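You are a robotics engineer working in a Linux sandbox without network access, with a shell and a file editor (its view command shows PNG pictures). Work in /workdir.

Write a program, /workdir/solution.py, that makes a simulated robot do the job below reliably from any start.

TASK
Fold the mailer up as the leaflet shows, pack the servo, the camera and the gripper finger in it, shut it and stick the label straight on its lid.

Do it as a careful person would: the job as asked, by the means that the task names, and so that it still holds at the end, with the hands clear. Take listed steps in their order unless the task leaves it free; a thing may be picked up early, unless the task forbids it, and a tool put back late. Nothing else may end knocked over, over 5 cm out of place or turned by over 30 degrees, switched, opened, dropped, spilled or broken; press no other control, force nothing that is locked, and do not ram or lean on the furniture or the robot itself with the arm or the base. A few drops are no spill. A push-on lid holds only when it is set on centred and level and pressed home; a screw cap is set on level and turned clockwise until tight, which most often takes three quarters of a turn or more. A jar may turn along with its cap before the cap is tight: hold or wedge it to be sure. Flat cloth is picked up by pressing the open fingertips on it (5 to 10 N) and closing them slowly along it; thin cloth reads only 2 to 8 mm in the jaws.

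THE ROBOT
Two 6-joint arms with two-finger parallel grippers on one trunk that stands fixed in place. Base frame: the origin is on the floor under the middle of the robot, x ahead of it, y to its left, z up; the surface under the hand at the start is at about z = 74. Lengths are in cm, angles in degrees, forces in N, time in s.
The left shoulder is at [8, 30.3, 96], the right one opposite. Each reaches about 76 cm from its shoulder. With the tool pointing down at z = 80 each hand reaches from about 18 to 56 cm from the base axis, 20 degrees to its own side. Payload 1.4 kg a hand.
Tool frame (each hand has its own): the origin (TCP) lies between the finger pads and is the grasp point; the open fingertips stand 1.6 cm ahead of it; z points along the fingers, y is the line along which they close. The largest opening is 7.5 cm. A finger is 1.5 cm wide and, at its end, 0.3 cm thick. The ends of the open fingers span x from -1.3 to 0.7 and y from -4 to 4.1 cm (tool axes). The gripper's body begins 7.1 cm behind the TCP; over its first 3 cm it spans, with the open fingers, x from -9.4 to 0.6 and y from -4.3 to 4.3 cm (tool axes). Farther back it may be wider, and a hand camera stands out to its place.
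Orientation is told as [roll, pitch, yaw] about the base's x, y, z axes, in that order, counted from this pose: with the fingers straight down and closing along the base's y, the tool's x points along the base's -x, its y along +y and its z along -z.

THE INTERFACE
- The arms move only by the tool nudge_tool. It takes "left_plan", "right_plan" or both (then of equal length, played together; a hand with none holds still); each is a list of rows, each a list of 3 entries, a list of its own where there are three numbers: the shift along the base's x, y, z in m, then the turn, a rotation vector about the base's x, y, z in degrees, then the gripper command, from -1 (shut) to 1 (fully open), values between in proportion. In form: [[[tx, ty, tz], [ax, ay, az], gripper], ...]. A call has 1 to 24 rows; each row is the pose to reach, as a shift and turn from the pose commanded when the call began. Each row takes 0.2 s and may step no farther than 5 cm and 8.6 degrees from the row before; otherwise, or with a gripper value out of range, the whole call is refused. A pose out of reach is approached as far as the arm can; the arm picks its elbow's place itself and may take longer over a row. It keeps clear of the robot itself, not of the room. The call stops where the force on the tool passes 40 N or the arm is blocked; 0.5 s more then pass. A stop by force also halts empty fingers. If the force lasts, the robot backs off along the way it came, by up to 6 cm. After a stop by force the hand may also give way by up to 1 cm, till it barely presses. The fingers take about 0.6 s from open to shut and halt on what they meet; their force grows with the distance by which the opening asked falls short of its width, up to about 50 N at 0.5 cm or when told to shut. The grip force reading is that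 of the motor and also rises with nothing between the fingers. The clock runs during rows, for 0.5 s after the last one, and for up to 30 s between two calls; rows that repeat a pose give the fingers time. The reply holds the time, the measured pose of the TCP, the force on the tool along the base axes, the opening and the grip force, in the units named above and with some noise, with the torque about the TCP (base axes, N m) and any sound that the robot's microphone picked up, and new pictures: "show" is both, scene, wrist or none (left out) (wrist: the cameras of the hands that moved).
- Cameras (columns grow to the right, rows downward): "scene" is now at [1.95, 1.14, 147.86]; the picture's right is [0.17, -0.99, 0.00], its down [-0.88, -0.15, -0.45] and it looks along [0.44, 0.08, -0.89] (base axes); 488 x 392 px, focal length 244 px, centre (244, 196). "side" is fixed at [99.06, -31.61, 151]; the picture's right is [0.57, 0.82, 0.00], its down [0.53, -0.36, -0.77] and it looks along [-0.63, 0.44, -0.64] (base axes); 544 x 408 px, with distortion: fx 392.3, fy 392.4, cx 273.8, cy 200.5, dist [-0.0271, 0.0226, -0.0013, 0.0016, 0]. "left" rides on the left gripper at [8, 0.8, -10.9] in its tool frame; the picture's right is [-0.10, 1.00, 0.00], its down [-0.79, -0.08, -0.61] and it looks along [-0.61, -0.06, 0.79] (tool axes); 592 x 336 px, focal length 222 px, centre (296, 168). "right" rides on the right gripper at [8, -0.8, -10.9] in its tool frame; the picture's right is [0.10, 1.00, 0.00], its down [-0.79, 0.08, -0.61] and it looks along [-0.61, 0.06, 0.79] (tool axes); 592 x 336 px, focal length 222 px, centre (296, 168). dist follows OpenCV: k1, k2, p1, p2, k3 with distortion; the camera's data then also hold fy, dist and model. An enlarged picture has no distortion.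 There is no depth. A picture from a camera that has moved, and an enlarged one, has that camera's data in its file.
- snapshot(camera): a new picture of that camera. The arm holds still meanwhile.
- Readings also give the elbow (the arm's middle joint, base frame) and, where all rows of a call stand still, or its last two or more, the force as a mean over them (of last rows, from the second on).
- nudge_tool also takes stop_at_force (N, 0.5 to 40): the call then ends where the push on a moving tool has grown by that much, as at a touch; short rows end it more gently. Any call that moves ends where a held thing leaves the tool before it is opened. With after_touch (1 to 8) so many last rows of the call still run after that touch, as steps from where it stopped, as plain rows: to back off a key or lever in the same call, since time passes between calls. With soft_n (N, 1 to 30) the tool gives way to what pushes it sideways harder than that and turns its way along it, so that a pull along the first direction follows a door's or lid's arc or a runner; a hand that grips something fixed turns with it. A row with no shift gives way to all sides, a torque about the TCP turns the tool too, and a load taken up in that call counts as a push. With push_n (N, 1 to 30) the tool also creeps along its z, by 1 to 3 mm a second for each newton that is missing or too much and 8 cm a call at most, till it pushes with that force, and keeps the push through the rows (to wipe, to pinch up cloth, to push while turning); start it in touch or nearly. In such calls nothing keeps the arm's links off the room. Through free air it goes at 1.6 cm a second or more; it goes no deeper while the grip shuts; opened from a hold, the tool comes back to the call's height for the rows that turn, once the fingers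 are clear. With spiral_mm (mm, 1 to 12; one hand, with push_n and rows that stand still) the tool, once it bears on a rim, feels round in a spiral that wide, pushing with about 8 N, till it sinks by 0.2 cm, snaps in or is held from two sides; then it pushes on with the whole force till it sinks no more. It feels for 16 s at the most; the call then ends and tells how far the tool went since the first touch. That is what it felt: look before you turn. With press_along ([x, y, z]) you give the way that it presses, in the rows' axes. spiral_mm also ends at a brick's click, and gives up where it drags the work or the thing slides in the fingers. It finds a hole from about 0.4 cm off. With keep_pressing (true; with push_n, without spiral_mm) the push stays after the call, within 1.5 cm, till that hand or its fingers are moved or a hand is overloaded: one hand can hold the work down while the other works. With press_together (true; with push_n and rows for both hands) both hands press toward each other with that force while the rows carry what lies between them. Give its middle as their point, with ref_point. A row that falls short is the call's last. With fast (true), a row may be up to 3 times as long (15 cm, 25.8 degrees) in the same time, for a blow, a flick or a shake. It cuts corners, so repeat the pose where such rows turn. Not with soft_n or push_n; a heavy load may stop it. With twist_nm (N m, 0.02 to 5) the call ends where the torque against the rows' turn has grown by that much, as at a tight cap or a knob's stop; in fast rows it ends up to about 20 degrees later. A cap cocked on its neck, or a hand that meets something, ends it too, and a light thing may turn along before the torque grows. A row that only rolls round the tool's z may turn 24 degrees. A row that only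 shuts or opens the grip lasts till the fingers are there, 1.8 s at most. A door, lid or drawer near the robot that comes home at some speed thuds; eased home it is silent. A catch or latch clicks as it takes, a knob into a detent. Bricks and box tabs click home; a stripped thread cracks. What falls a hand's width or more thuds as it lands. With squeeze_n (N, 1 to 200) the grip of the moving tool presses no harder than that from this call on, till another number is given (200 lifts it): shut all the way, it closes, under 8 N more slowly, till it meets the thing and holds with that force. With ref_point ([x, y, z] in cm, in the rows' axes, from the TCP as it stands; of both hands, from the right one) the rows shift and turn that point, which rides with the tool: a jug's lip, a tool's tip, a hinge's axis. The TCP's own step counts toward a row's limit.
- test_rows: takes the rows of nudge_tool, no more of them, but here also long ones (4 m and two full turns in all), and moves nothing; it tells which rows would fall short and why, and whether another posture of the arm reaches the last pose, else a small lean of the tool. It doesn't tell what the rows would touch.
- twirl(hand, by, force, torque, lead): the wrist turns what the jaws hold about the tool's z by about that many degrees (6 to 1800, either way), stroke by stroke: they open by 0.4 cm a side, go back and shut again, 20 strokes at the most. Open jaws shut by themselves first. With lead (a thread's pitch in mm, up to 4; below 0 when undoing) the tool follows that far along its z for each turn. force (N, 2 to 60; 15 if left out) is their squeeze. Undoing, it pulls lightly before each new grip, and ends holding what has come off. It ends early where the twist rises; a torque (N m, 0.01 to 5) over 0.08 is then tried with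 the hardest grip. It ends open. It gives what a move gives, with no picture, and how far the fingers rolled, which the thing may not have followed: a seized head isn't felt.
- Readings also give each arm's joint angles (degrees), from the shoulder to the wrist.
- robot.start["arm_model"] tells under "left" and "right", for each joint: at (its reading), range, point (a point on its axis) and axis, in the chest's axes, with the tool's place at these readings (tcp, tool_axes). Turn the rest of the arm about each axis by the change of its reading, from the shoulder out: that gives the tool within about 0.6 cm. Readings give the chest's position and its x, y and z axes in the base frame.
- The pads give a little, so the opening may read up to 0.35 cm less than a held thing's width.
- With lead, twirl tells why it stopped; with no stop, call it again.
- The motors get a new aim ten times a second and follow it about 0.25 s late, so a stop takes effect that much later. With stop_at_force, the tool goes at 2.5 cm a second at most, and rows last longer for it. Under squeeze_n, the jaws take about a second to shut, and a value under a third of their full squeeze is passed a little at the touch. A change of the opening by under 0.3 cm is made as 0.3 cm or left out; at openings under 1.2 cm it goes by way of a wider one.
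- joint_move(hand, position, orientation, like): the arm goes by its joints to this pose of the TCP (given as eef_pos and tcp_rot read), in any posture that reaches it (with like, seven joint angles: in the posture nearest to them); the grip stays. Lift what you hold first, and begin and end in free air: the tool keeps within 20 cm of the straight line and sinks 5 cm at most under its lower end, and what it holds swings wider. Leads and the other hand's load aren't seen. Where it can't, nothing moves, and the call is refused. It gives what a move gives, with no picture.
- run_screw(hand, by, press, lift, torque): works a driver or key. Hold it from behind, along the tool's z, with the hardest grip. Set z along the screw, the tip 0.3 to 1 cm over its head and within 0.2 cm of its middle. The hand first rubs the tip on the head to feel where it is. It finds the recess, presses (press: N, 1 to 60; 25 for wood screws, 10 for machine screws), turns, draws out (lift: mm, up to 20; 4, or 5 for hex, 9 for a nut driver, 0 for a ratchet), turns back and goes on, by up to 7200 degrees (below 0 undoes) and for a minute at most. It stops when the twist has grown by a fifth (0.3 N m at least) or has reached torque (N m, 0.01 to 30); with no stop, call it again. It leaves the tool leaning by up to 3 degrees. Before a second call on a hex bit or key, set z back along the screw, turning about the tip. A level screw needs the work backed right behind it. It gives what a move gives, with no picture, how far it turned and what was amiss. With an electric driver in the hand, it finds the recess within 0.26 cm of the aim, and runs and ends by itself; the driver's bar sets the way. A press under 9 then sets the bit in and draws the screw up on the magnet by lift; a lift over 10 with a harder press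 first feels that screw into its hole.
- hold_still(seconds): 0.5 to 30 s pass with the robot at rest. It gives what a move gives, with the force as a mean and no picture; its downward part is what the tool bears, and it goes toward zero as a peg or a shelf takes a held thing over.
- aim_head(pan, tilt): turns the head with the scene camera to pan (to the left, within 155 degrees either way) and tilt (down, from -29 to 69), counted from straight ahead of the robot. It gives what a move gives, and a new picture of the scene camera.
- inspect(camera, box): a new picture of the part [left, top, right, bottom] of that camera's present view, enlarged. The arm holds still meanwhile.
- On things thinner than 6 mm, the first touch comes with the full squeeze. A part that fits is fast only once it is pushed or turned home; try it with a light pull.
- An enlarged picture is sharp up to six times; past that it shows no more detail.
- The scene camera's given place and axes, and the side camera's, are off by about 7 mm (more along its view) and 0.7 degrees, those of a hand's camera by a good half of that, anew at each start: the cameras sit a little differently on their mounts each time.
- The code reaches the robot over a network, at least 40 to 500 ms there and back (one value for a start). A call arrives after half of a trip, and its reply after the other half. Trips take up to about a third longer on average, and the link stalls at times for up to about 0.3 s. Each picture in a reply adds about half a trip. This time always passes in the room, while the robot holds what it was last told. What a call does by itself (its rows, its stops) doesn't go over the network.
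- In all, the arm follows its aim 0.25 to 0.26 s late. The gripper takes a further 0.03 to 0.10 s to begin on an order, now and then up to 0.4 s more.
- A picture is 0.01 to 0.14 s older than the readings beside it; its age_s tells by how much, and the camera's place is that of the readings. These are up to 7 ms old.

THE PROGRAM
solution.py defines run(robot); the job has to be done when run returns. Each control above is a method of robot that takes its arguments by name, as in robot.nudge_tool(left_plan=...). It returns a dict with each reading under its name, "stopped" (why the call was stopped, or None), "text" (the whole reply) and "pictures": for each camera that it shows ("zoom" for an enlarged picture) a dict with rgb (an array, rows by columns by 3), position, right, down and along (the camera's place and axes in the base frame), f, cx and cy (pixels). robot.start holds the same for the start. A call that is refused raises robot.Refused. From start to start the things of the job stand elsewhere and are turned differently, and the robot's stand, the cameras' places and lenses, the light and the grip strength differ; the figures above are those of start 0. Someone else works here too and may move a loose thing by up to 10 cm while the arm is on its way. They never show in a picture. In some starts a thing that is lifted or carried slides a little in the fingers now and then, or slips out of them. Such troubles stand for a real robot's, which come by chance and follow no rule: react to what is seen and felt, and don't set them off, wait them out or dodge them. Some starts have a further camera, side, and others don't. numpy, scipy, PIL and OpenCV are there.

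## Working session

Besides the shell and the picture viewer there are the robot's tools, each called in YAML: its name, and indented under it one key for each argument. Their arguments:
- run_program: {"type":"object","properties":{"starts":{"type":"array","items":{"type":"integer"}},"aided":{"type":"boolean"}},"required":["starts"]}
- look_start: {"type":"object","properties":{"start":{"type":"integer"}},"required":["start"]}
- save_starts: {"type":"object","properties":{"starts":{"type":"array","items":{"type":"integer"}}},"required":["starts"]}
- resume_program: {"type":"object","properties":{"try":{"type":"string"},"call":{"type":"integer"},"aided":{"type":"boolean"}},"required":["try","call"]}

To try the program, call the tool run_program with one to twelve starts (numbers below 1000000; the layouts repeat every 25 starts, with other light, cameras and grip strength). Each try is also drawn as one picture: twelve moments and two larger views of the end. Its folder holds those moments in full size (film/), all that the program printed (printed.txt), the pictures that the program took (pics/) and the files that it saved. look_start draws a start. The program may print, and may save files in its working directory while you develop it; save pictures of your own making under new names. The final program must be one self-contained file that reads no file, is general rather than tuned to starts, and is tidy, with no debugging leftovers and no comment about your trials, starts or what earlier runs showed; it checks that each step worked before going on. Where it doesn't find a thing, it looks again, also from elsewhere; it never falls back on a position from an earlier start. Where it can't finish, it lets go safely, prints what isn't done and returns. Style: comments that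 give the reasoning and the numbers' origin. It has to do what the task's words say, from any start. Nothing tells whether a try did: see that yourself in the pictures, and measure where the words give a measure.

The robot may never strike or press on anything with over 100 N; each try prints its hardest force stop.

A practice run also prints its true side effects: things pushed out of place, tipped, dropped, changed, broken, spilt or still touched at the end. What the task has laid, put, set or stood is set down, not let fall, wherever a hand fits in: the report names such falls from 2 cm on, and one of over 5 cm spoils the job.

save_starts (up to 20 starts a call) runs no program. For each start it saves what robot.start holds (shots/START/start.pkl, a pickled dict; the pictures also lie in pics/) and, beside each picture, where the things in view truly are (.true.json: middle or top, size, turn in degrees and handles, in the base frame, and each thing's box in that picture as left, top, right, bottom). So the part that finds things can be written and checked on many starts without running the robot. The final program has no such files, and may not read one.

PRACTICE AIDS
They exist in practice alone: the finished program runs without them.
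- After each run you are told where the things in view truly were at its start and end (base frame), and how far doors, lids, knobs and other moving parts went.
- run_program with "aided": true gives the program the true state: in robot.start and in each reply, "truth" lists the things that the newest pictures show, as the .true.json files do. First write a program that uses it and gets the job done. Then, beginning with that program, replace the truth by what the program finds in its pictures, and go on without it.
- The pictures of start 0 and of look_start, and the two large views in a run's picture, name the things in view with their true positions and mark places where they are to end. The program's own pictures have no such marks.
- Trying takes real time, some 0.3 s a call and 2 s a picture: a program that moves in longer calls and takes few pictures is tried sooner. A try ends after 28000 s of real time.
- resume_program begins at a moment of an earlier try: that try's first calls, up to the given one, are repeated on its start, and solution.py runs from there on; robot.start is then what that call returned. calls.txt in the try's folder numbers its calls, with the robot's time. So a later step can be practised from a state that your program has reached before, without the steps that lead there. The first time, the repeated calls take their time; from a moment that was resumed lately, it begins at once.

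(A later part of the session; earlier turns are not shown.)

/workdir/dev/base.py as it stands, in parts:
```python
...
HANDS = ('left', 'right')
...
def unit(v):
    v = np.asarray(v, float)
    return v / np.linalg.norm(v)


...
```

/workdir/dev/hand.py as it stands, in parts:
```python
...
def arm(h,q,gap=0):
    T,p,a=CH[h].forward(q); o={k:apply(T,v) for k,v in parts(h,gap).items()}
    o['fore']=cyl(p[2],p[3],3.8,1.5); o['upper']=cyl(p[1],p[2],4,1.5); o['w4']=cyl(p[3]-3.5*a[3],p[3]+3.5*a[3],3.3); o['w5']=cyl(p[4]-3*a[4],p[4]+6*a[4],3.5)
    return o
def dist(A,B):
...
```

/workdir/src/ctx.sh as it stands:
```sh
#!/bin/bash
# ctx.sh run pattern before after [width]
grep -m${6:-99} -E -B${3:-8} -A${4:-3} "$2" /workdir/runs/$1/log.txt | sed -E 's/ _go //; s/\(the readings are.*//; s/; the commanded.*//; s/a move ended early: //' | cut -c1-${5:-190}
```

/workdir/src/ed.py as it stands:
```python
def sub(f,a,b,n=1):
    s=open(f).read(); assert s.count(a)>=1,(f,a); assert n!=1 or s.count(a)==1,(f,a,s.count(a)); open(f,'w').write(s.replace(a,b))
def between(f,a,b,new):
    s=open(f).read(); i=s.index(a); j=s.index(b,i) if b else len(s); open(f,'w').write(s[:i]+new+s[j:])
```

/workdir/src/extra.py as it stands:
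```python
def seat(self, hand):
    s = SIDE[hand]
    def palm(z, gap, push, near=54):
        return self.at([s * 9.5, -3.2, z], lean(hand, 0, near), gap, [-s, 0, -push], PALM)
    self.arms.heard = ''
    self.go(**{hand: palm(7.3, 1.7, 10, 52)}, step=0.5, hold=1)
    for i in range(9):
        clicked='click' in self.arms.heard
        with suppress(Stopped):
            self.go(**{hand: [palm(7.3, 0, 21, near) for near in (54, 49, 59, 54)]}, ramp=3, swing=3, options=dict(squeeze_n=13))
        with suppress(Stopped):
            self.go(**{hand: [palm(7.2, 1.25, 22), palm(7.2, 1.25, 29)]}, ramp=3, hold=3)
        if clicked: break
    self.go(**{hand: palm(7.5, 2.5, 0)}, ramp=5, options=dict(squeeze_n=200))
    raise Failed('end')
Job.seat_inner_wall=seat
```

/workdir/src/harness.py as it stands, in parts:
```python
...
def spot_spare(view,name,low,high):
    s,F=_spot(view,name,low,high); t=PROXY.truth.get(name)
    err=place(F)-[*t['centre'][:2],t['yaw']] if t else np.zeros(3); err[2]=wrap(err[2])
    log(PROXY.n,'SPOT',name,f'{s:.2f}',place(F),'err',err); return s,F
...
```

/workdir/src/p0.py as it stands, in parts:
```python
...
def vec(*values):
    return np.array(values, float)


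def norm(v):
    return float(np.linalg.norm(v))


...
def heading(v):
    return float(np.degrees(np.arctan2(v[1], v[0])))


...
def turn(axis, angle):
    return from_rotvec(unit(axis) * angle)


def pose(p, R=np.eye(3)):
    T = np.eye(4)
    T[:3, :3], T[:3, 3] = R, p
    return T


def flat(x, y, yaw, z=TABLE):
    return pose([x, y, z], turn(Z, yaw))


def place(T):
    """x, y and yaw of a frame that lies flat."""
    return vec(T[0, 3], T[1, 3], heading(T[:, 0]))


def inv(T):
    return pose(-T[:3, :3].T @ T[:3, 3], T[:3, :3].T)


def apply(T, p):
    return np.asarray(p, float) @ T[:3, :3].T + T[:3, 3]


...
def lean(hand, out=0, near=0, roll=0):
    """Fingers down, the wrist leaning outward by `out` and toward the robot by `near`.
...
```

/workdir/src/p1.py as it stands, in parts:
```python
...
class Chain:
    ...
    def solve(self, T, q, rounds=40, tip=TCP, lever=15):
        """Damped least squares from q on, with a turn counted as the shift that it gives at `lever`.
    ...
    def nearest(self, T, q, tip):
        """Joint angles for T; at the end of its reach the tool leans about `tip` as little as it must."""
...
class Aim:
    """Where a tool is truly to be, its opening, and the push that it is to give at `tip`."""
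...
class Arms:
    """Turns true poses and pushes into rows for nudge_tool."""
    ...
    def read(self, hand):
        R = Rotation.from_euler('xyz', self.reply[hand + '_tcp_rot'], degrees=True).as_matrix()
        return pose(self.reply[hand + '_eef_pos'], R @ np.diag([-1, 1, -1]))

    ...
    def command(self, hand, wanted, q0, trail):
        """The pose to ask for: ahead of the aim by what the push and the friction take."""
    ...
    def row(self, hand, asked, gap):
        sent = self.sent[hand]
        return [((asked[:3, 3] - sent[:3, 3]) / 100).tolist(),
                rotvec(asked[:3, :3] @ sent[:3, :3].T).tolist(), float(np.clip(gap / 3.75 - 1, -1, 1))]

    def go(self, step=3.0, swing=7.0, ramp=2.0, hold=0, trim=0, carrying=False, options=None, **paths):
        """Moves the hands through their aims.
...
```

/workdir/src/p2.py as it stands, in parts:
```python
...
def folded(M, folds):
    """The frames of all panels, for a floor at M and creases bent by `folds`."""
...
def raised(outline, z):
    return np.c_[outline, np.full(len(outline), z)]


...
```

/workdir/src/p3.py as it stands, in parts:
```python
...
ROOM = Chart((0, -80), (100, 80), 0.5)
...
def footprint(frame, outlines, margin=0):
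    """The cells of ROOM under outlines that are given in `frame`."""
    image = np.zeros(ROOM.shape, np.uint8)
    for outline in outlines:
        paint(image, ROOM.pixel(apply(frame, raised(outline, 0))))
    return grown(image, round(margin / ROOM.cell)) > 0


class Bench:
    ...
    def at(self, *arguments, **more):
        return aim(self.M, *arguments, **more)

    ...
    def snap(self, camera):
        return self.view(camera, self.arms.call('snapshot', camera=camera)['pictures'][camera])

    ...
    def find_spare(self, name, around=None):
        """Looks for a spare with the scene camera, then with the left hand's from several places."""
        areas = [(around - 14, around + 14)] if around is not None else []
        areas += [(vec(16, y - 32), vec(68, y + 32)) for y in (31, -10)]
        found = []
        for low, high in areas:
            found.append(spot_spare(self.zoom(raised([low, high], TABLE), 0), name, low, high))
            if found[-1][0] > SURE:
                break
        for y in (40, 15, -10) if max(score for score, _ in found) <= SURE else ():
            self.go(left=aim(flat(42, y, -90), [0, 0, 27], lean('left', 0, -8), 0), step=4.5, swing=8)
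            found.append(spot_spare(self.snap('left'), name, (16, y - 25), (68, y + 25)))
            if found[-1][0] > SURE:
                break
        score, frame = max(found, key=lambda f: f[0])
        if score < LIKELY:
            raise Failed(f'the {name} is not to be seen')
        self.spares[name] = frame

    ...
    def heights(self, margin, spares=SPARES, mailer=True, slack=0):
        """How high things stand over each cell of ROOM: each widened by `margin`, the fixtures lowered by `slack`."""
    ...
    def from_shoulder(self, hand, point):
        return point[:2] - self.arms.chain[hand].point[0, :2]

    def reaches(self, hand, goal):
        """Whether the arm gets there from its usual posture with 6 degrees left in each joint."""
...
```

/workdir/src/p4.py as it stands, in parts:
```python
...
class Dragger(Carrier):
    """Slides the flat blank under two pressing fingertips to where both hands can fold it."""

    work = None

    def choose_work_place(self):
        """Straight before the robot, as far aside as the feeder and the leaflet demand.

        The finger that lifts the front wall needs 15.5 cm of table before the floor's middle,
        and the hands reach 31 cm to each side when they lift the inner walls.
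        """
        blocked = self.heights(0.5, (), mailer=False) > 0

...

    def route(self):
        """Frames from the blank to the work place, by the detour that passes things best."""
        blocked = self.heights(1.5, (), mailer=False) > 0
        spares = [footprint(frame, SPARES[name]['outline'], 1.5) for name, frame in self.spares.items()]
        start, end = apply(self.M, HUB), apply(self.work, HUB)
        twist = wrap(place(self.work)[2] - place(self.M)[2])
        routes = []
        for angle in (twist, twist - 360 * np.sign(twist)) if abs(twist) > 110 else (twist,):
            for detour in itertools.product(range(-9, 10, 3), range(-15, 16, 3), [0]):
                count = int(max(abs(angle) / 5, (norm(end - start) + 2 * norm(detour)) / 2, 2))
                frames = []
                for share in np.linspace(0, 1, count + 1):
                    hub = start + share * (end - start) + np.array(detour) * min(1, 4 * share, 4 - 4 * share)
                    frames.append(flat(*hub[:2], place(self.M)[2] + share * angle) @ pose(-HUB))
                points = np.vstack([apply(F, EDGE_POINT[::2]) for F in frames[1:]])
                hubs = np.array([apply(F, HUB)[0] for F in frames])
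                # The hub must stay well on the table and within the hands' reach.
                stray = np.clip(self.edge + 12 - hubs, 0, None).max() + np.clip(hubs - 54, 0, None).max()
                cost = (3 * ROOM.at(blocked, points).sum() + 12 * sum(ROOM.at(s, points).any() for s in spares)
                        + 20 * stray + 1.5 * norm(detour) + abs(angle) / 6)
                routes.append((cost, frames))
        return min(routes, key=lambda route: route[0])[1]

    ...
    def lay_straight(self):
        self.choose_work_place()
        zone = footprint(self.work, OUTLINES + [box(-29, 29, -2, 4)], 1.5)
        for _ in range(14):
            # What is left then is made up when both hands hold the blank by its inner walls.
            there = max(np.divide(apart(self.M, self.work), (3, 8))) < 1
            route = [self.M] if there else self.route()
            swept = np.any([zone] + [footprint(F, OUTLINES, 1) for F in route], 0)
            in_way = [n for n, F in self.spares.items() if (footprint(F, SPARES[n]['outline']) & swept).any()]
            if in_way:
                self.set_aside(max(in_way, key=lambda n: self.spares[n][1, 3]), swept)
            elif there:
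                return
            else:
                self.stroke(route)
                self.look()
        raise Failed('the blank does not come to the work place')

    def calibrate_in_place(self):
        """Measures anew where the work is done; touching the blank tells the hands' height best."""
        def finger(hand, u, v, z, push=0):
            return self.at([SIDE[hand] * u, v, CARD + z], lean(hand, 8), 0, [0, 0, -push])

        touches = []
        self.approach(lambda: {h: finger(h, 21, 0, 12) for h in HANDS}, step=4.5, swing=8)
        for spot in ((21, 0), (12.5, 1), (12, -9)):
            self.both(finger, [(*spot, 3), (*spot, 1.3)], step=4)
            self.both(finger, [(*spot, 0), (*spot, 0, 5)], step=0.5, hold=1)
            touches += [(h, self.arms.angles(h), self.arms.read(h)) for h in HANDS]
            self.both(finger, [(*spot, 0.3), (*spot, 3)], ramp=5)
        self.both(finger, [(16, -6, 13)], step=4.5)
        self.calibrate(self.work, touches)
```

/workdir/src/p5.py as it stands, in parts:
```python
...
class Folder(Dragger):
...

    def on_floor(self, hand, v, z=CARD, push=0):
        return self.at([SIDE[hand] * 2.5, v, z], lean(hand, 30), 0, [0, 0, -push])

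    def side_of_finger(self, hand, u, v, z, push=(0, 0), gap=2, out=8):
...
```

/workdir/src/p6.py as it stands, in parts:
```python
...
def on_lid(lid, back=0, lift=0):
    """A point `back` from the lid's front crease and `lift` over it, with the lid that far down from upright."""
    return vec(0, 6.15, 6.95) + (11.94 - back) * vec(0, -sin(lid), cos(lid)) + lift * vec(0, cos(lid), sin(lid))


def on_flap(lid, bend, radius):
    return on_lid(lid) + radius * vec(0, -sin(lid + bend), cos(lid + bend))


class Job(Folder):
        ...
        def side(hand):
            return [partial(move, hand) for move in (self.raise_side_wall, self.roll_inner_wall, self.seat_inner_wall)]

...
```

run_program:
  starts: [9]
  aided: true

```text
start 9: the program ran to its end; ended at 2 s after 14 calls; force stops 0; side effects: none; picture: runs/085_start9/film.png
truly, at the start (base frame, cm): mailer middle [41.5, -2.2, 74.1], turned -100.0 degrees; servo middle [28.5, 40.4, 74.9], turned 28.0 degrees; mailer inside top [41.9, -2.3, 74.3], turned -100.0 degrees; camera middle [27.8, 25.1, 74.9], turned 112.0 degrees; gripper finger middle [45.3, 44.8, 74.9], turned 16.0 degrees; label middle [33.0, -38.2, 81.5], turned -105.0 degrees; mailer left front ear middle [34.4, 11.6, 74.1], turned to -0.0 degrees (shut 90.0, open 0.0); label feeder middle [37.1, -39.3, 77.7], turned -105.0 degrees; mailer left inner wall middle [45.2, 18.1, 74.1], turned to 0.0 degrees (shut 90.0, open 0.0); mailer left wall top middle [44.5, 14.5, 74.1], turned to 0.0 degrees (shut 90.0, open 0.0); mailer left outer wall middle [43.9, 10.8, 74.1], turned to 0.0 degrees (shut 90.0, open 0.0); mailer front wall middle [32.1, -0.5, 74.1], turned to 0.0 degrees (shut 90.0, open 0.0); mailer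 left back ear middle [53.0, 8.2, 74.1], turned to 0.0 degrees (shut 90.0, open 0.0); mailer right inner wall middle [37.8, -22.5, 74.1], turned to 0.0 degrees (shut 90.0, open 0.0); mailer right wall top middle [38.5, -18.9, 74.1], turned to 0.0 degrees (shut 90.0, open 0.0); mailer back wall middle [50.9, -3.9, 74.1], turned to -0.0 degrees (shut 90.0, open 0.0)
truly, at the end (base frame, cm): mailer middle [41.5, -2.2, 74.1], turned -100.0 degrees; servo middle [28.5, 40.4, 74.9], turned 28.0 degrees; mailer inside top [41.9, -2.3, 74.3], turned -100.0 degrees; camera middle [27.8, 25.1, 74.9], turned 112.0 degrees; gripper finger middle [45.3, 44.8, 74.9], turned 16.0 degrees; label middle [33.0, -38.2, 81.5], turned -105.0 degrees; mailer left front ear middle [34.4, 11.6, 74.1], turned to -0.0 degrees (shut 90.0, open 0.0); label feeder middle [37.1, -39.3, 77.7], turned -105.0 degrees; mailer left inner wall middle [45.2, 18.1, 74.1], turned to 0.0 degrees (shut 90.0, open 0.0); mailer left wall top middle [44.5, 14.5, 74.1], turned to 0.0 degrees (shut 90.0, open 0.0); mailer left outer wall middle [43.9, 10.8, 74.1], turned to 0.0 degrees (shut 90.0, open 0.0); mailer front wall middle [32.1, -0.5, 74.1], turned to 0.0 degrees (shut 90.0, open 0.0); mailer left back ear middle [53.0, 8.2, 74.1], turned to 0.0 degrees (shut 90.0, open 0.0); mailer right inner wall middle [37.8, -22.5, 74.1], turned to 0.0 degrees (shut 90.0, open 0.0); mailer right wall top middle [38.5, -18.9, 74.1], turned to 0.0 degrees (shut 90.0, open 0.0); mailer back wall middle [50.9, -3.9, 74.1], turned to -0.0 degrees (shut 90.0, open 0.0)
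truly, parts that move: mailer left front ear turns from 90 (shut) to 0 (open) degrees: -0 at the start, -0 to -0 on the way, -0 at the end; mailer left inner wall turns from 90 (shut) to 0 (open) degrees: 0 at the start, 0 to 0 on the way, 0 at the end; mailer left wall top turns from 90 (shut) to 0 (open) degrees: 0 at the start, 0 to 0 on the way, 0 at the end; mailer left outer wall turns from 90 (shut) to 0 (open) degrees: 0 at the start, 0 to 0 on the way, 0 at the end; mailer front wall turns from 90 (shut) to 0 (open) degrees: 0 at the start, 0 to 0 on the way, 0 at the end; mailer left back ear turns from 90 (shut) to 0 (open) degrees: 0 at the start, 0 to 0 on the way, 0 at the end; mailer right inner wall turns from 90 (shut) to 0 (open) degrees: 0 at the start, 0 to 0 on the way, 0 at the end; mailer right wall top turns from 90 (shut) to 0 (open) degrees: 0 at the start, 0 to 0 on the way, 0 at the end
('laying the blank straight', 'left') 3.8 | left hand would fall short: row 18 (row 18: the arm would meet the robot's body; short by 0.3 cm and 0.0 degrees; no clear posture reaches the last pose from here; it does with the tool turned by [-11.0, 11.0, -1.0] degrees about the base axes)
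('laying the blank straight', 'right') 3.8 | every row is in reach
('raising the front wall', 'hh') 2.2 | every row is in reach
('raising the front wall', 'right') 3.6 | right hand would fall short: row 13, 14, 15, 16, 17, 18 (row 13: the arm would meet the robot's body; short by 0.5 cm and 0.0 degrees; no clear posture reaches the last pose from here; it does with the tool turned by [0.0, 30.0, 0.0] degrees about the base axes)
('folding the right side', 'left') 3.2 | every row is in reach
('folding the right side', 'right') 1.3 | every row is in reach
('folding the left side', 'left') 1.5 | every row is in reach
('folding the left side', 'hh') 4.5 | every row is in reach
('bending the wings', 'hh') 2.7 | every row is in reach
('bending the flap', 'left') 2.2 | every row is in reach
('bending the flap', 'right') 2.4 | every row is in reach
('shutting the lid', 'hh') 1.6 | every row is in reach
('sticking the label on', 'right') 1.8 | every row is in reach
('sticking the label on', 'hh') 3.1 | every row is in reach
```

```bash
cd /workdir/src; cat > /tmp/mar.py <<'E'
import pickle,numpy as np
exec(open('/workdir/src/p0.py').read()); exec(open('/workdir/src/p1.py').read())
def run(robot):
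    best=pickle.load(open('/tmp/best.pkl','rb')); A=Arms(robot)
    for k,(d,n,T,q,g,dr) in best.items():
        if d>4.5 or k[1]!='hh': continue
        up=pose(6*Z); offs=np.arange(4,-4.1,-0.5)
        try:
            A.go(right=Aim(pose(vec(0,-22,10))@T['right'],g['right']),step=4.5,swing=8)
            A.go(left=Aim(up@T['left'],g['left']),step=4.5,swing=8)
        except Failed as e: print(k,e); continue
        sent=A.sent['left']; fix=sent@inv(T['left'])
        plans={'right_plan':[A.row('right',fix@pose(vec(0,-8,0))@T['right'],g['right'])]+[A.row('right',fix@pose(-o*dr)@T['right'],g['right']) for o in offs]}
        t=robot.test_rows(**plans)['text']
        print(k,round(d,1),dr.round(1),(A.read('left')[:3,3]-sent[:3,3]).round(1),'|',' '.join(l for l in t.split('\n') if not l.startswith(('t:','left_','right_','chest','head')))[:220])
    # map the body: fingers down, camera toward the robot
    A.go(left=Aim(pose([33,38,100],lean('left')),0),right=Aim(pose([33,-38,100],lean('right')),0),step=4.5,swing=8)
    R=turn(Z,-90)@lean('right',0,0,0)
    for near in (0,30,55):
      for y in (-30,-20,-10,0):
        R=turn(Z,-90)@lean('right',0,near,0); xs=np.arange(42,19.9,-1.)
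        t=robot.test_rows(right_plan=[A.row('right',pose([x,y,79],R),0) for x in xs])['text']
        import re; m=re.search(r'\(row (\d+): ([^;]*)',t)
        print(near,y,(xs[int(m[1])-1],m[2]) if m else 'ok')
E
cp /tmp/mar.py ../solution.py; cd /workdir; for r in 127 130 133 135 139 147; do echo "## $r"; src/ctx.sh 082_start$r "FAILED.*reach" 2 0 230 1; done
```

```text
## 127
103   l[-2.7,2.0,-0.2] e[-0.2,-1.0,-0.5] F[0,10,19] g00 r[2.3,-12.2,0.1] e[0.1,0.6,0.1] F[0,-13,1] g2.11  
106   l[-2.6,2.6,0.6] e[0,0,0] F[0,-2,1] g00 r[2.3,-11.7,0.2] e[0,0,0] F[0,-2,2] g2.02  right hand out of reach, approached as far as the arm can: row 1 (row 1: the arm would meet the other arm; sho
FAILED Stopped('out of reach')
## 130
44   l[-11.8,-9.2,1.7] e[0.2,-0.2,0.1] F[-1,0,0] g00 r[11.6,-9.0,1.5] e[-0.4,0,-0.1] F[0,-1,1] g00  
47   l[-11.9,-9.2,0.4] e[0,0,0] F[0,1,2] g00 r[11.9,-9.1,0.5] e[0,0,0] F[0,0,2] g00  right hand out of reach, approached as far as the arm can: row 5 (row 5: the arm would meet the robot's body; 
FAILED Stopped('out of reach')
## 133
197 LOOK [  36.9   -4.  -102.6] err [ 0.7 -0.2  0.4] n 96  {'Ro': -3}
199   r[23.1,-1.0,6.6] e[0,0,0] F[0,1,0] g5.00  MAI(36.1,-3.8,1.0,-104,t5) Lbe=98 right hand out of reach, approached as far as the arm can: row 3 (row 3: the arm would meet the robot's body; 
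FAILED Stopped('out of reach')
## 135
366   l[1.1,7.1,4.4] e[0.1,0.3,-0.1] F[1,3,0] g00 r[2.1,-2.6,23.0] e[0,-0.1,0.1] F[2,-3,-1] g7.45  MAI(44.2,2.0,0.1,-81) SER(42.7,6.9,1.2,9) CAM(43.7,1.3,1.2,-174) 
368   r[1.4,-1.9,20.4] e[0,0,0] F[1,-1,-1] g7.45  right hand out of reach, approached as far as the arm can: row 2 (row 2: the arm would meet the other arm; sho
FAILED Stopped('out of reach')
## 139
313   r[1.4,-1.8,19.0] e[0.2,-0.2,0] F[1,1,0] g7.49  
316   l[1.1,6.9,4.4] e[0,0,0] F[0,1,0] g00 r[1.4,-1.8,18.9] e[0,0,0] F[0,0,1] g7.49  right hand out of reach, approached as far as the arm can: row 1 (row 1: the arm would meet the other arm; sho
FAILED Stopped('out of reach')
## 147
196 LOOK [  37.    18.5 -103.4] err [-0.4  0.1  0.6] n 155  {'Ro': -2}
198   r[23.1,-1.5,6.6] e[0,0,0] F[1,0,1] g5.00  right hand out of reach, approached as far as the arm can: row 3 (row 3: the arm would meet the robot's body; 
FAILED Stopped('out of reach')
```

run_program:
  starts: [9]
  aided: true

```text
start 9: the program ran to its end; ended at 32 s after 28 calls; force stops 0; side effects: none; picture: runs/086_start9/film.png
truly, at the start (base frame, cm): mailer middle [41.5, -2.2, 74.1], turned -100.0 degrees; servo middle [28.5, 40.4, 74.9], turned 28.0 degrees; mailer inside top [41.9, -2.3, 74.3], turned -100.0 degrees; camera middle [27.8, 25.1, 74.9], turned 112.0 degrees; gripper finger middle [45.3, 44.8, 74.9], turned 16.0 degrees; label middle [33.0, -38.2, 81.5], turned -105.0 degrees; mailer left front ear middle [34.4, 11.6, 74.1], turned to -0.0 degrees (shut 90.0, open 0.0); label feeder middle [37.1, -39.3, 77.7], turned -105.0 degrees; mailer left inner wall middle [45.2, 18.1, 74.1], turned to 0.0 degrees (shut 90.0, open 0.0); mailer left wall top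 middle [44.5, 14.5, 74.1], turned to 0.0 degrees (shut 90.0, open 0.0); mailer left outer wall middle [43.9, 10.8, 74.1], turned to 0.0 degrees (shut 90.0, open 0.0); mailer front wall middle [32.1, -0.5, 74.1], turned to 0.0 degrees (shut 90.0, open 0.0); mailer left back ear middle [53.0, 8.2, 74.1], turned to 0.0 degrees (shut 90.0, open 0.0); mailer right inner wall middle [37.8, -22.5, 74.1], turned to 0.0 degrees (shut 90.0, open 0.0); mailer right wall top middle [38.5, -18.9, 74.1], turned to 0.0 degrees (shut 90.0, open 0.0); mailer back wall middle [50.9, -3.9, 74.1], turned to -0.0 degrees (shut 90.0, open 0.0)
truly, at the end (base frame, cm): mailer middle [41.6, -2.3, 74.2], turned -100.0 degrees; servo middle [28.5, 40.4, 74.9], turned 28.0 degrees; mailer inside top [42.0, -2.3, 74.3], turned -100.0 degrees; camera middle [27.8, 25.1, 74.9], turned 112.0 degrees; gripper finger middle [45.3, 44.8, 74.9], turned 16.0 degrees; label middle [33.0, -38.2, 81.5], turned -105.0 degrees; label feeder middle [37.1, -39.3, 77.7], turned -105.0 degrees; mailer right inner wall middle [37.9, -22.6, 74.2], turned to 0.0 degrees (shut 90.0, open 0.0); mailer right wall top middle [38.6, -19.0, 74.2], turned to 0.0 degrees (shut 90.0, open 0.0); mailer right outer wall middle [39.2, -15.3, 74.2], turned to -0.0 degrees (shut 90.0, open 0.0); mailer left inner wall middle [45.2, 18.1, 74.2], turned to -0.0 degrees (shut 90.0, open 0.0); mailer right front ear middle [30.1, -12.7, 74.2], turned to -0.0 degrees (shut 90.0, open 0.0); mailer right back ear middle [48.7, -16.0, 74.2], turned to 0.0 degrees (shut 90.0, open 0.0); mailer left wall top middle [44.6, 14.4, 74.2], turned to -0.0 degrees (shut 90.0, open 0.0); leaflet middle [66.3, 36.8, 87.3], turned -87.0 degrees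; mailer left front ear middle [34.5, 11.4, 74.2], turned to 0.3 degrees (shut 90.0, open 0.0)
truly, parts that move: mailer left front ear turns from 90 (shut) to 0 (open) degrees: -0 at the start, -0 to 0.3 on the way, 0.3 at the end; mailer left inner wall turns from 90 (shut) to 0 (open) degrees: 0 at the start, 0 to 0 on the way, -0 at the end; mailer left wall top turns from 90 (shut) to 0 (open) degrees: 0 at the start, 0 to 0 on the way, -0 at the end; mailer left outer wall turns from 90 (shut) to 0 (open) degrees: 0 at the start, 0 to 0 on the way, 0 at the end; mailer front wall turns from 90 (shut) to 0 (open) degrees: 0 at the start, -0.2 to 0 on the way, -0.2 at the end; mailer left back ear turns from 90 (shut) to 0 (open) degrees: 0 at the start, 0 to 0 on the way, 0 at the end; mailer right inner wall turns from 90 (shut) to 0 (open) degrees: 0 at the start, 0 to 0 on the way, 0 at the end; mailer right wall top turns from 90 (shut) to 0 (open) degrees: 0 at the start, 0 to 0 on the way, 0 at the end
('raising the front wall', 'hh') 2.2 [ 0.   1.  -0.2] [0.5 0.1 1.6] | every row is in reach
('folding the left side', 'hh') 4.5 [-0.3  0.9  0.2] [-0.1  0.2 -0.2] | every row is in reach
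('bending the wings', 'hh') 2.7 [0.5 0.8 0.3] [-0.3 -0.2 -0.2] | right hand would fall short: row 18 (row 18: the arm would meet the other arm; short by 0.7 cm and 0.0 degrees; no clear posture reaches the last pose from here; it does with the tool turned by [1.0, 15.0, 0.0] degrees a
('shutting the lid', 'hh') 1.6 [0.3 0.9 0.3] [-0.2 -0.2  0.7] | right hand would fall short: row 12, 13, 14, 15, 16, 17, 18 (row 12: the arm would meet the other arm; short by 0.6 cm and 0.0 degrees; no clear posture reaches the last pose from here; it does with the tool turned by [2
('sticking the label on', 'hh') 3.1 [ 1.   0.2 -0.1] [ 0.6 -0.4 -0.3] | every row is in reach
0 -30 (np.float64(20.0), "the arm would meet the robot's body")
0 -20 ok
0 -10 ok
0 0 ok
30 -30 (np.float64(31.0), "the arm would meet the robot's body")
30 -20 (np.float64(31.0), "the arm would meet the robot's body")
30 -10 (np.float64(31.0), "the arm would meet the robot's body")
30 0 (np.float64(31.0), "the arm would meet the robot's body")
55 -30 (np.float64(33.0), 'joint 3 at its end (1 is at the shoulder)')
55 -20 (np.float64(32.0), "the arm would meet the robot's body")
55 -10 (np.float64(32.0), "the arm would meet the robot's body")
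55 0 (np.float64(32.0), "the arm would meet the robot's body")
```

```bash
cd /workdir; cat runs/086_start9/printed.txt
```

```text
('raising the front wall', 'hh') 2.2 [ 0.   1.  -0.2] [0.5 0.1 1.6] | every row is in reach
('folding the left side', 'hh') 4.5 [-0.3  0.9  0.2] [-0.1  0.2 -0.2] | every row is in reach
('bending the wings', 'hh') 2.7 [0.5 0.8 0.3] [-0.3 -0.2 -0.2] | right hand would fall short: row 18 (row 18: the arm would meet the other arm; short by 0.7 cm and 0.0 degrees; no clear posture reaches the last pose from here; it does with the tool turned by [1.0, 15.0, 0.0] degrees a
('shutting the lid', 'hh') 1.6 [0.3 0.9 0.3] [-0.2 -0.2  0.7] | right hand would fall short: row 12, 13, 14, 15, 16, 17, 18 (row 12: the arm would meet the other arm; short by 0.6 cm and 0.0 degrees; no clear posture reaches the last pose from here; it does with the tool turned by [2
('sticking the label on', 'hh') 3.1 [ 1.   0.2 -0.1] [ 0.6 -0.4 -0.3] | every row is in reach
0 -30 (np.float64(20.0), "the arm would meet the robot's body")
0 -20 ok
0 -10 ok
0 0 ok
30 -30 (np.float64(31.0), "the arm would meet the robot's body")
30 -20 (np.float64(31.0), "the arm would meet the robot's body")
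30 -10 (np.float64(31.0), "the arm would meet the robot's body")
30 0 (np.float64(31.0), "the arm would meet the robot's body")
55 -30 (np.float64(33.0), 'joint 3 at its end (1 is at the shoulder)')
55 -20 (np.float64(32.0), "the arm would meet the robot's body")
55 -10 (np.float64(32.0), "the arm would meet the robot's body")
55 0 (np.float64(32.0), "the arm would meet the robot's body")
```

```bash
cd /workdir/src; rm extra.py; cat > /tmp/sel2.py <<'E'
import sys,pickle; sys.path.insert(0,'/workdir/dev')
from base import *
import hand
from scipy.spatial import cKDTree
np.set_printoptions(legacy='1.25',suppress=True,precision=1,linewidth=200)
rec=pickle.load(open('/tmp/rec.pkl','rb')); best={}
for what,n,T,q,g in rec[::2]:
    if not any(w in what for w in sys.argv[1:]): continue
    A={h:hand.arm(h,q[h],g[h]) for h in HANDS}
    if np.linalg.norm(T['left'][:3,3]-T['right'][:3,3])<30:
        L=np.vstack(list(A['left'].values())); R=np.vstack(list(A['right'].values())); d,i=cKDTree(R).query(L[::2],distance_upper_bound=8); k=d.argmin()
        if d[k]<best.get((what,'hh'),(7,))[0]: best[what,'hh']=(round(d[k],1),n,hand.dist(A['left'],A['right'])[1:],unit(L[::2][k]-R[i[k]]))
    for h in HANDS:
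        p=np.vstack([v for k,v in A[h].items() if k not in('upper','fore')]); d=np.hypot(np.maximum(p[:,0]-15,0),np.maximum(p[:,2]-89.5,0)).min()
        if d<best.get((what,h),(5,))[0]: best[what,h]=(round(d,1),n)
        if q[h][2]<best.get((what,h,'elbow'),(70,))[0]: best[what,h,'elbow']=(round(q[h][2]),n)
for k,v in best.items(): print(k,*v)
E
python3 dry.py "[7]" -q -r | tail -1; python3 /tmp/sel2.py "inner" "front wall" "back ears" "shutting" & python3 dry.py "[2]" -q -r -u 9 | tail -1; wait;  python3 /tmp/sel2.py "inner" "front wall" "back ears"; cd ..; src/ctx.sh 082_start136 "FAILED" 12 1 200 1
```

```text
   ok 272 467 work [ 38.5  -1.  -90. ]
('raising the front wall', 'hh') 2.1 50 ('cam', 'body') [-0.1  0.9 -0.3]
('raising the front wall', 'right') 3.8 53
('shutting the lid', 'left', 'elbow') 42 238
('shutting the lid', 'hh') 1.6 231 ('fore', 'fb') [0.2 1.  0.1]
('shutting the lid', 'right', 'elbow') 66 230
   ok 124 231 work [ 45.5  -2.  -90. ]
('bending the inner walls', 'left', 'elbow') 68 35
('raising the front wall', 'left', 'elbow') 52 40
('raising the front wall', 'hh') 1.6 44 ('fore', 'body') [ 0.5  0.9 -0.1]
('folding the back ears', 'right', 'elbow') 69 85
TOUCH []
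CAL [ 32.9  -9.1 -96. ] ([33.0, -9.2, 74.1], -96.0) [256, 207, 181, 198, 189, 51, 159, 199, 176, 160, 175] {'left': array([-0. , -1.6,  3.3,  0.6,  1.5,  0. ]), 'right': array([ 0.1, -1.1,  1.4, -4.5,
=== 1,0 finding the things call 11 t 23 16:47:01
12 SPOT servo 3.52 [ 38.4  21.9 146. ] err [-0.1 -0.1  1. ]
13 SPOT camera 3.43 [47.8 11.9 34. ] err [-0.1  0.   1. ]
14 SPOT gripper finger 2.19 [ 22.3  10.8 -12. ] err [ 1.9 -0.4  2. ]
15 SPOT gripper finger 2.14 [ 22.3  10.8 -12. ] err [ 1.9 -0.4  2. ]
16   l[-50,4.2,27.0] e[-0.2,0.3,0] F[-1,2,1] g00  
17 SPOT gripper finger 1.17 [38.  23.9 94. ] err [ 17.6  12.7 108. ]
18   l[-24.9,6.2,27.1] e[0,-0.4,0.1] F[0,-2,-1] g00  
19 SPOT gripper finger 1.57 [  48.   11. -144.] err [  27.6   -0.2 -130. ]
19   l[-24.9,6.2,27.1] e[0,-0.4,0.1] F[0,-2,-1] g00  
FAILED Failed('a pose is out of reach')
20   l[-24.8,6.1,27.0] e[0.1,-0.1,-0.1] F[1,0,1] g1.19  
```

```bash
cd /workdir; grep -n -E "^2(3[6-9]|4[0-9]) " runs/081_start121/log.txt | cut -c1-210; cat > /tmp/bs.py <<'E'
import sys,pickle; sys.path.insert(0,'/workdir/dev')
import hand as H
exec(''.join(open(f'/workdir/src/p{i}.py').read() for i in range(7)))
from scipy.spatial import cKDTree
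np.set_printoptions(legacy='1.25',suppress=True,precision=1,linewidth=200)
class R: start=H.ST; Refused=Exception
J=Job(R)
CL=[]
for o in OUTLINES:
    g=np.stack(np.meshgrid(np.arange(o[:,0].min(),o[:,0].max()+.01,.4),np.arange(o[:,1].min(),o[:,1].max()+.01,.4)),-1).reshape(-1,2)
    CL.append(raised(np.array([p for p in g if cv2.pointPolygonTest(o.astype(np.float32),tuple(map(float,p)),True)>-0.02]),.14))
def astride(lid, bend, radius=4.3, lift=0, push=(0, 0), more=0,u=1,out=12):
    lower = on_flap(lid, bend, radius) + (0.14 + more) * vec(0, cos(lid + bend), sin(lid + bend))
    span = on_lid(lid, 2.6, 0.14 + lift + more) - lower
    gap, near = min(7.5, norm(span)), max(12, heading(span[1:]))
    return J.at(lower + vec(u, gap / 2 * cos(near), gap / 2 * sin(near)), lean('right', out, near, 90), gap, [0, push[0], -push[1]])
def Q(h,a,q0=None):
    c=J.arms.chain[h]; q=c.solve(aim(AHEAD,[SIDE[h]*22,0,10],lean(h,20,10,60),0).T,c.at,80)[0]; return c.nearest(a.T,q,a.tip)
folds={k:90 for k in PANELS if k!='floor'}; folds.update(lid=35,flap=46)
if __name__=='__main__':
  for x,y,yaw in ((44,0,-90),(44,2,-82),(42,2,-82)):
    J.M=flat(x,y,yaw); print(x,y,yaw)
    tree=cKDTree(np.vstack([apply(F,c) for F,c in zip(folded(J.M,folds),CL)]))
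    rights=[astride(28,46,lift=2).but(back=5),astride(35,46,lift=2).but(back=1),astride(46,95,4.3,.3),astride(70,112,3.3,more=1.5).but(back=5,shift=6*Z)]
    RA=[H.arm('right',Q('right',a),a.gap) for a in rights]
    for u,out,near in ((1,45,-10),(0,45,-10),(1,55,-10),(0,55,-6),(0,62,-8),(-1,55,-8),(1,62,-8)):
        a=J.at([u,6.85,4.5],lean('left',out,near,90),0); q=Q('left',a); L=H.arm('left',q,0)
        print('  ',u,out,near,'elbow',round(q[2]),[H.dist(L,r) for r in RA],'box',{k:round(tree.query(v)[0].min(),1) for k,v in L.items() if k in('body','motor','cam','w5','w4')},'table',round(min(v[:,2].min() for v in L.values())-74,1))
E
python3 /tmp/bs.py
```

```text
241:236 _go  l[-9.5,-4.5,11.9] e[0,0,-0.1] F[2,2,0] g2.95 r[9.4,-4.5,12.1] e[-0.1,0,0.1] F[0,1,0] g2.95  
243:237 _go  l[-39.1,-19.0,25.9] e[-0.1,0,-0.1] F[1,-1,0] g00 r[36.9,-19.1,25.8] e[-0.1,-0.1,-0.2] F[0,-1,-2] g00  
244:238 LOOK [ 44.3  -1.2 -90.8] err [-0.2  0.1  0.2] n 123  
245:239 SPOT servo 3.66 [ 57.4  19.3 116. ] err [-0.7  0.2 -2. ]
246:240 _go  l[-20,13.6,7.6] e[0.1,0,0.1] F[-1,1,1] g6.53  
247:241 SPOT servo 3.34 [ 57.8  19.3 112. ] err [-0.3  0.2 -6. ]
248:242 _go  l[-20,14.0,3.4] e[0.1,0,0.1] F[0,0,1] g6.53  
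249:243 SPOT servo 2.01 [ 57.7  19.3 112. ] err [-0.4  0.2 -6. ]
250:244 _go  l[-20.1,14.0,0.4] e[0,0,0] F[0,2,1] g6.53  
251:245 _go  l[-20.2,14.3,0.3] e[-0.1,0.2,-0.1] F[0,1,0] g3.55  
252:246 _go  l[-20.2,13.9,3.7] e[0,-0.1,-0.3] F[0,-1,-2] g3.55  SER(58.0,19.2,4.2,117,t1) 
253:247 _go  l[-17.1,-2.3,4.0] e[-0.1,-0.2,-0.3] F[1,3,-1] g3.55  MAI(42.3,-4.2,0.1,-80) SER(42.0,15.3,4.5,-179,t1) 
254:248 LOOK [ 41.9  -4.  -79.7] err [-0.4  0.2  0.3] n 183 moved 
255:249 _go  l[-4.8,-0.8,3.8] e[0,-0.1,0.1] F[0,-2,1] g3.55  MAI(41.1,-5.9,0.1,-77) SER(39.6,-0.5,4.4,-168,t1) 
44 0 -90
   1 45 -10 elbow 53 [(3.7, 'fore', 'fb'), (1.5, 'fore', 'fb'), (4.6, 'fore', 'w5'), (7.1, 'fore', 'fb')] box {'body': 0.2, 'motor': 4.4, 'cam': 2.8, 'w4': 9.8, 'w5': 9.6} table 4.0
   0 45 -10 elbow 55 [(4.3, 'fore', 'fb'), (2.3, 'fore', 'fb'), (4.9, 'body', 'fb'), (7.7, 'fore', 'fb')] box {'body': 0.3, 'motor': 4.4, 'cam': 3.7, 'w4': 9.9, 'w5': 9.6} table 4.0
   1 55 -10 elbow 66 [(6.4, 'fore', 'fb'), (3.6, 'fore', 'fb'), (5.1, 'body', 'fb'), (8.5, 'fore', 'fb')] box {'body': 0.1, 'motor': 3.5, 'cam': 2.7, 'w4': 7.6, 'w5': 8.5} table 2.5
   0 55 -6 elbow 73 [(6.7, 'w4', 'fb'), (3.9, 'body', 'fb'), (4.5, 'body', 'fb'), (9.0, 'fore', 'fb')] box {'body': 0.0, 'motor': 3.0, 'cam': 3.7, 'w4': 7.2, 'w5': 8.0} table 2.7
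   0 62 -8 elbow 77 [(9.0, 'fore', 'fb'), (5.3, 'body', 'fb'), (5.3, 'body', 'fb'), (10.0, 'fore', 'fb')] box {'body': 0.1, 'motor': 2.5, 'cam': 3.8, 'w4': 6.4, 'w5': 7.7} table 0.7
   -1 55 -8 elbow 71 [(7.5, 'w4', 'fb'), (4.7, 'body', 'fb'), (5.2, 'body', 'fb'), (9.8, 'fore', 'fb')] box {'body': 0.1, 'motor': 3.3, 'cam': 4.7, 'w4': 8.0, 'w5': 8.4} table 2.6
   1 62 -8 elbow 76 [(8.4, 'fore', 'fb'), (4.6, 'body', 'fb'), (5.0, 'body', 'fb'), (9.3, 'fore', 'fb')] box {'body': 0.1, 'motor': 2.5, 'cam': 2.8, 'w4': 5.8, 'w5': 7.5} table 0.7
44 2 -82
   1 45 -10 elbow 70 [(4.0, 'fore', 'fb'), (2.1, 'fore', 'fb'), (4.7, 'body', 'fb'), (8.9, 'fore', 'fb')] box {'body': 0.2, 'motor': 4.4, 'cam': 2.8, 'w4': 9.2, 'w5': 9.5} table 4.0
   0 45 -10 elbow 72 [(4.6, 'fore', 'fb'), (2.8, 'fore', 'fb'), (4.9, 'body', 'fb'), (9.5, 'fore', 'fb')] box {'body': 0.3, 'motor': 4.4, 'cam': 3.7, 'w4': 9.3, 'w5': 9.5} table 4.0
   1 55 -10 elbow 81 [(6.8, 'w4', 'fb'), (3.7, 'body', 'fb'), (5.1, 'body', 'fb'), (10.0, 'fore', 'fb')] box {'body': 0.1, 'motor': 3.5, 'cam': 2.7, 'w4': 7.1, 'w5': 8.5} table 2.5
   0 55 -6 elbow 87 [(7.1, 'w4', 'fb'), (3.9, 'body', 'fb'), (4.5, 'body', 'fb'), (10.3, 'fore', 'fb')] box {'body': 0.0, 'motor': 3.0, 'cam': 3.7, 'w4': 6.8, 'w5': 7.9} table 2.7
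   0 62 -8 elbow 91 [(9.4, 'body', 'fb'), (5.3, 'body', 'fb'), (5.3, 'body', 'fb'), (11.3, 'fore', 'fb')] box {'body': 0.1, 'motor': 2.5, 'cam': 3.8, 'w4': 6.2, 'w5': 7.6} table 0.7
   -1 55 -8 elbow 86 [(7.9, 'w4', 'fb'), (4.7, 'body', 'fb'), (5.2, 'body', 'fb'), (11.1, 'fore', 'fb')] box {'body': 0.1, 'motor': 3.3, 'cam': 4.7, 'w4': 7.6, 'w5': 8.3} table 2.6
   1 62 -8 elbow 90 [(8.9, 'body', 'fb'), (4.6, 'body', 'fb'), (5.0, 'body', 'fb'), (10.6, 'fore', 'fb')] box {'body': 0.1, 'motor': 2.5, 'cam': 2.8, 'w4': 5.6, 'w5': 7.3} table 0.7
42 2 -82
   1 45 -10 elbow 78 [(3.9, 'fore', 'fb'), (2.1, 'fore', 'fb'), (4.7, 'body', 'fb'), (9.3, 'fore', 'fb')] box {'body': 0.2, 'motor': 4.4, 'cam': 2.8, 'w4': 9.2, 'w5': 9.5} table 4.0
   0 45 -10 elbow 80 [(4.6, 'fore', 'fb'), (2.8, 'fore', 'fb'), (4.9, 'body', 'fb'), (9.9, 'fore', 'fb')] box {'body': 0.3, 'motor': 4.4, 'cam': 3.7, 'w4': 9.3, 'w5': 9.5} table 4.0
   1 55 -10 elbow 89 [(6.9, 'w4', 'fb'), (3.7, 'body', 'fb'), (5.1, 'body', 'fb'), (10.3, 'fore', 'fb')] box {'body': 0.1, 'motor': 3.5, 'cam': 2.7, 'w4': 7.0, 'w5': 8.5} table 2.5
   0 55 -6 elbow 94 [(7.2, 'w4', 'fb'), (3.9, 'body', 'fb'), (4.5, 'body', 'fb'), (10.5, 'body', 'fb')] box {'body': 0.0, 'motor': 3.0, 'cam': 3.7, 'w4': 6.8, 'w5': 7.9} table 2.7
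   0 62 -8 elbow 98 [(9.4, 'body', 'fb'), (5.3, 'body', 'fb'), (5.3, 'body', 'fb'), (11.5, 'fore', 'fb')] box {'body': 0.1, 'motor': 2.5, 'cam': 3.8, 'w4': 6.2, 'w5': 7.5} table 0.7
   -1 55 -8 elbow 93 [(7.9, 'w4', 'fb'), (4.7, 'body', 'fb'), (5.2, 'body', 'fb'), (11.2, 'body', 'fb')] box {'body': 0.1, 'motor': 3.3, 'cam': 4.7, 'w4': 7.6, 'w5': 8.3} table 2.6
   1 62 -8 elbow 97 [(8.9, 'body', 'fb'), (4.6, 'body', 'fb'), (5.0, 'body', 'fb'), (10.8, 'fore', 'fb')] box {'body': 0.1, 'motor': 2.5, 'cam': 2.8, 'w4': 5.6, 'w5': 7.3} table 0.7
```

```bash
cd /workdir/src; python3 - <<'E'
import pickle,numpy as np,sys
exec(open('p0.py').read()); np.set_printoptions(suppress=True,precision=1)
b=pickle.load(open('/tmp/best.pkl','rb'))
for k,(d,n,T,q,g,dr) in b.items():
    if k[1]!='hh' and d<4.5: print(k,round(d,1),n,T[k[1]][:3,3],'z',T[k[1]][:3,2].round(2),'x',T[k[1]][:3,0].round(2),g[k[1]])
E
cat ed.py
```

```text
('laying the blank straight', 'left') 3.8 25 [29.  11.8 74.9] z [-0.  -0.1 -1. ] x [-1. -0.  0.] 0.0
('laying the blank straight', 'right') 3.8 25 [ 29.  -13.8  75. ] z [-0.   0.1 -1. ] x [-1.  0.  0.] 0.0
('raising the front wall', 'right') 3.6 53 [24.3 -3.6 75. ] z [ 0.1 -0.  -1. ] x [-0. -1.  0.] 0.0
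('folding the right side', 'left') 3.2 105 [35.1 11.9 72.4] z [ 0.6  0.1 -0.8] x [-0.8  0.1 -0.6] 0.0
('folding the right side', 'right') 1.3 124 [ 33.3 -15.8  70. ] z [ 0.6 -0.1 -0.8] x [-0.8 -0.2 -0.6] 0.0
('folding the left side', 'left') 1.5 151 [33.8 14.2 69.9] z [ 0.7  0.1 -0.8] x [-0.8  0.2 -0.6] 0.0
('bending the flap', 'left') 2.2 209 [40.3  8.7 81.4] z [ 1.   0.  -0.3] x [-0.3  0.1 -1. ] 0.0
('bending the flap', 'right') 2.4 208 [ 41.2 -10.   83.4] z [ 1.  -0.  -0.2] x [-0.2 -0.  -1. ] 0.0
('sticking the label on', 'right') 1.8 266 [37.5 -3.6 83.1] z [ 0.9 -0.  -0.4] x [-0. -1. -0.] 0.9999999999999998
def sub(f,a,b,n=1):
    s=open(f).read(); assert s.count(a)>=1,(f,a); assert n!=1 or s.count(a)==1,(f,a,s.count(a)); open(f,'w').write(s.replace(a,b))
def between(f,a,b,new):
    s=open(f).read(); i=s.index(a); j=s.index(b,i) if b else len(s); open(f,'w').write(s[:i]+new+s[j:])
```

```bash
cd /workdir/src; cp -r /workdir/src /workdir/src_bak_086; python3 - <<'E'
from ed import *
# ---- p3: looking for a spare
between('p3.py',"        for y in (40, 15, -10) if max","        score, frame = max(found","""        guess = place(max(found, key=lambda f: f[0])[1])
        for x, y in ((max(guess[0] + 3, 25), guess[1]), (42, 40), (40, 15), (30, -5)):
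            above = aim(flat(x, y, -90), [0, 0, 25], lean('left', 0, -8), 0)
            if max(score for score, _ in found) <= SURE and self.reaches('left', above):
                self.go(left=above, step=4.5, swing=8)
                found.append(spot_spare(self.snap('left'), name, (16, y - 25), (68, y + 25)))
""")
# ---- p4: work places
between('p4.py',"    work = None\n","    def route(self):",'''    work = fold_place = None

    def choose_work_place(self):
        """Straight before the robot, as far aside as the feeder and the leaflet demand.

        The finger that lifts the front wall needs 15.5 cm of table before the floor's middle;
        once that wall is up, 9.2 cm do. The hands reach 31 cm to each side.
        """
        blocked = self.heights(0.5, (), mailer=False) > 0

        def best(x):
            # The farther away the blank lies, the more the left hand, which holds it, needs it on its side.
            liked = np.clip(self.M[1, 3], -2 + 0.8 * max(0, x - 40), 2 + 0.4 * max(0, x - 40))

            def cost(W):
                room = footprint(W, OUTLINES + [box(-31, 31, -2, 10), box(-27.5, 27.5, -14, 10)])
                return (room & blocked)[:, int(self.edge / ROOM.cell):].sum() + abs(W[1, 3] - liked)

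            return min((flat(x, y, -90) for y in range(-4, 12)), key=cost)

        self.work, self.fold_place = best(max(40, self.edge + 15.5)), best(max(38.5, self.edge + 9.2))

''')
sub('p4.py',"zone = footprint(self.work, OUTLINES + [box(-29, 29, -2, 4)], 1.5)","zone = np.any([footprint(F, OUTLINES + [box(-29, 29, -2, 4)], 1.5) for F in (self.work, self.fold_place)], 0)")
sub('p4.py',"(12, -9)):","(12, -7.5)):")
# ---- p5
sub('p5.py','''    def on_floor(self, hand, v, z=CARD, push=0):
        return self.at([SIDE[hand] * 2.5, v, z], lean(hand, 30), 0, [0, 0, -push])
''','''    def stretch(self, hand, u, v, easy):
        """By how much a hand must lean at a point farther than `easy` from its shoulder: a stretched arm follows badly."""
        return np.clip(2.2 * (norm(self.from_shoulder(hand, apply(self.M, [SIDE[hand] * u, v, 0]))) - easy), 0, 20)

    def holder(self, hand, u, v, z=CARD, push=0, out=30):
        """Shut fingertips on the flat card, at u to this hand's side."""
        return self.at([SIDE[hand] * u, v, z], lean(hand, out, self.stretch(hand, u, v, 48 - 0.5 * (30 - out) ** 0.7)), 0, [0, 0, -push])
''')
E
cat > /tmp/h.py <<'E'
exec(open('/tmp/bs.py').read().split("if __name__")[0])
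for x,y,u,v,out in ((40,0,2.5,3,30),(40,-2,2.5,3,30),(47,4,2.5,3,30),(47,4,5,3,30),(47,4,6.5,3,30),(38.5,0,5,9,8),(38.5,-4,5,9,8),(41,-4,5,9,8),(41,-4,5,9,15)):
    J.M=flat(x,y,-90); p=apply(J.M,[-u,v,0]); o=[]
    for near in (0,5,10,15,20):
        a=J.at([-u,v,.28],lean('left',out,near),0,[0,-11*(v==3),-20*(v==3)-14*(v!=3)]) ; 
        try:
            q=Q('left',a); T=J.arms.command('left',a,q,np.zeros(6))[0]; q2=J.arms.chain['left'].solve(T,q)[0]; o.append((near,round(q[2]),round(q2[2])))
        except Failed: o.append('x')
    print(x,y,u,v,out,round(norm(J.from_shoulder('left',p)),1),o)
E
python3 /tmp/h.py
```

```text
40 0 2.5 3 30 46.1 [(0, 86, 92), (5, 93, 99), (10, 99, 105), (15, 105, 111), (20, 110, 117)]
40 -2 2.5 3 30 47.3 [(0, 84, 89), (5, 90, 96), (10, 97, 103), (15, 102, 109), (20, 108, 114)]
47 4 2.5 3 30 49.9 [(0, 61, 66), (5, 71, 76), (10, 79, 85), (15, 87, 93), (20, 94, 100)]
47 4 5 3 30 48.7 [(0, 64, 69), (5, 73, 79), (10, 81, 87), (15, 89, 95), (20, 96, 102)]
47 4 6.5 3 30 48.1 [(0, 65, 70), (5, 74, 80), (10, 82, 88), (15, 90, 96), (20, 97, 103)]
38.5 0 5 9 8 48.4 [(0, 52, 54), (5, 64, 66), (10, 73, 76), (15, 82, 84), (20, 89, 92)]
38.5 -4 5 9 8 50.6 [(0, 37, 39), (5, 53, 55), (10, 64, 66), (15, 73, 76), (20, 81, 84)]
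41 -4 5 9 8 52.7 [(0, 22, 24), (5, 34, 36), (10, 51, 54), (15, 63, 66), (20, 72, 75)]
41 -4 5 9 15 52.7 [(0, 26, 28), (5, 48, 50), (10, 60, 63), (15, 70, 73), (20, 78, 81)]
```

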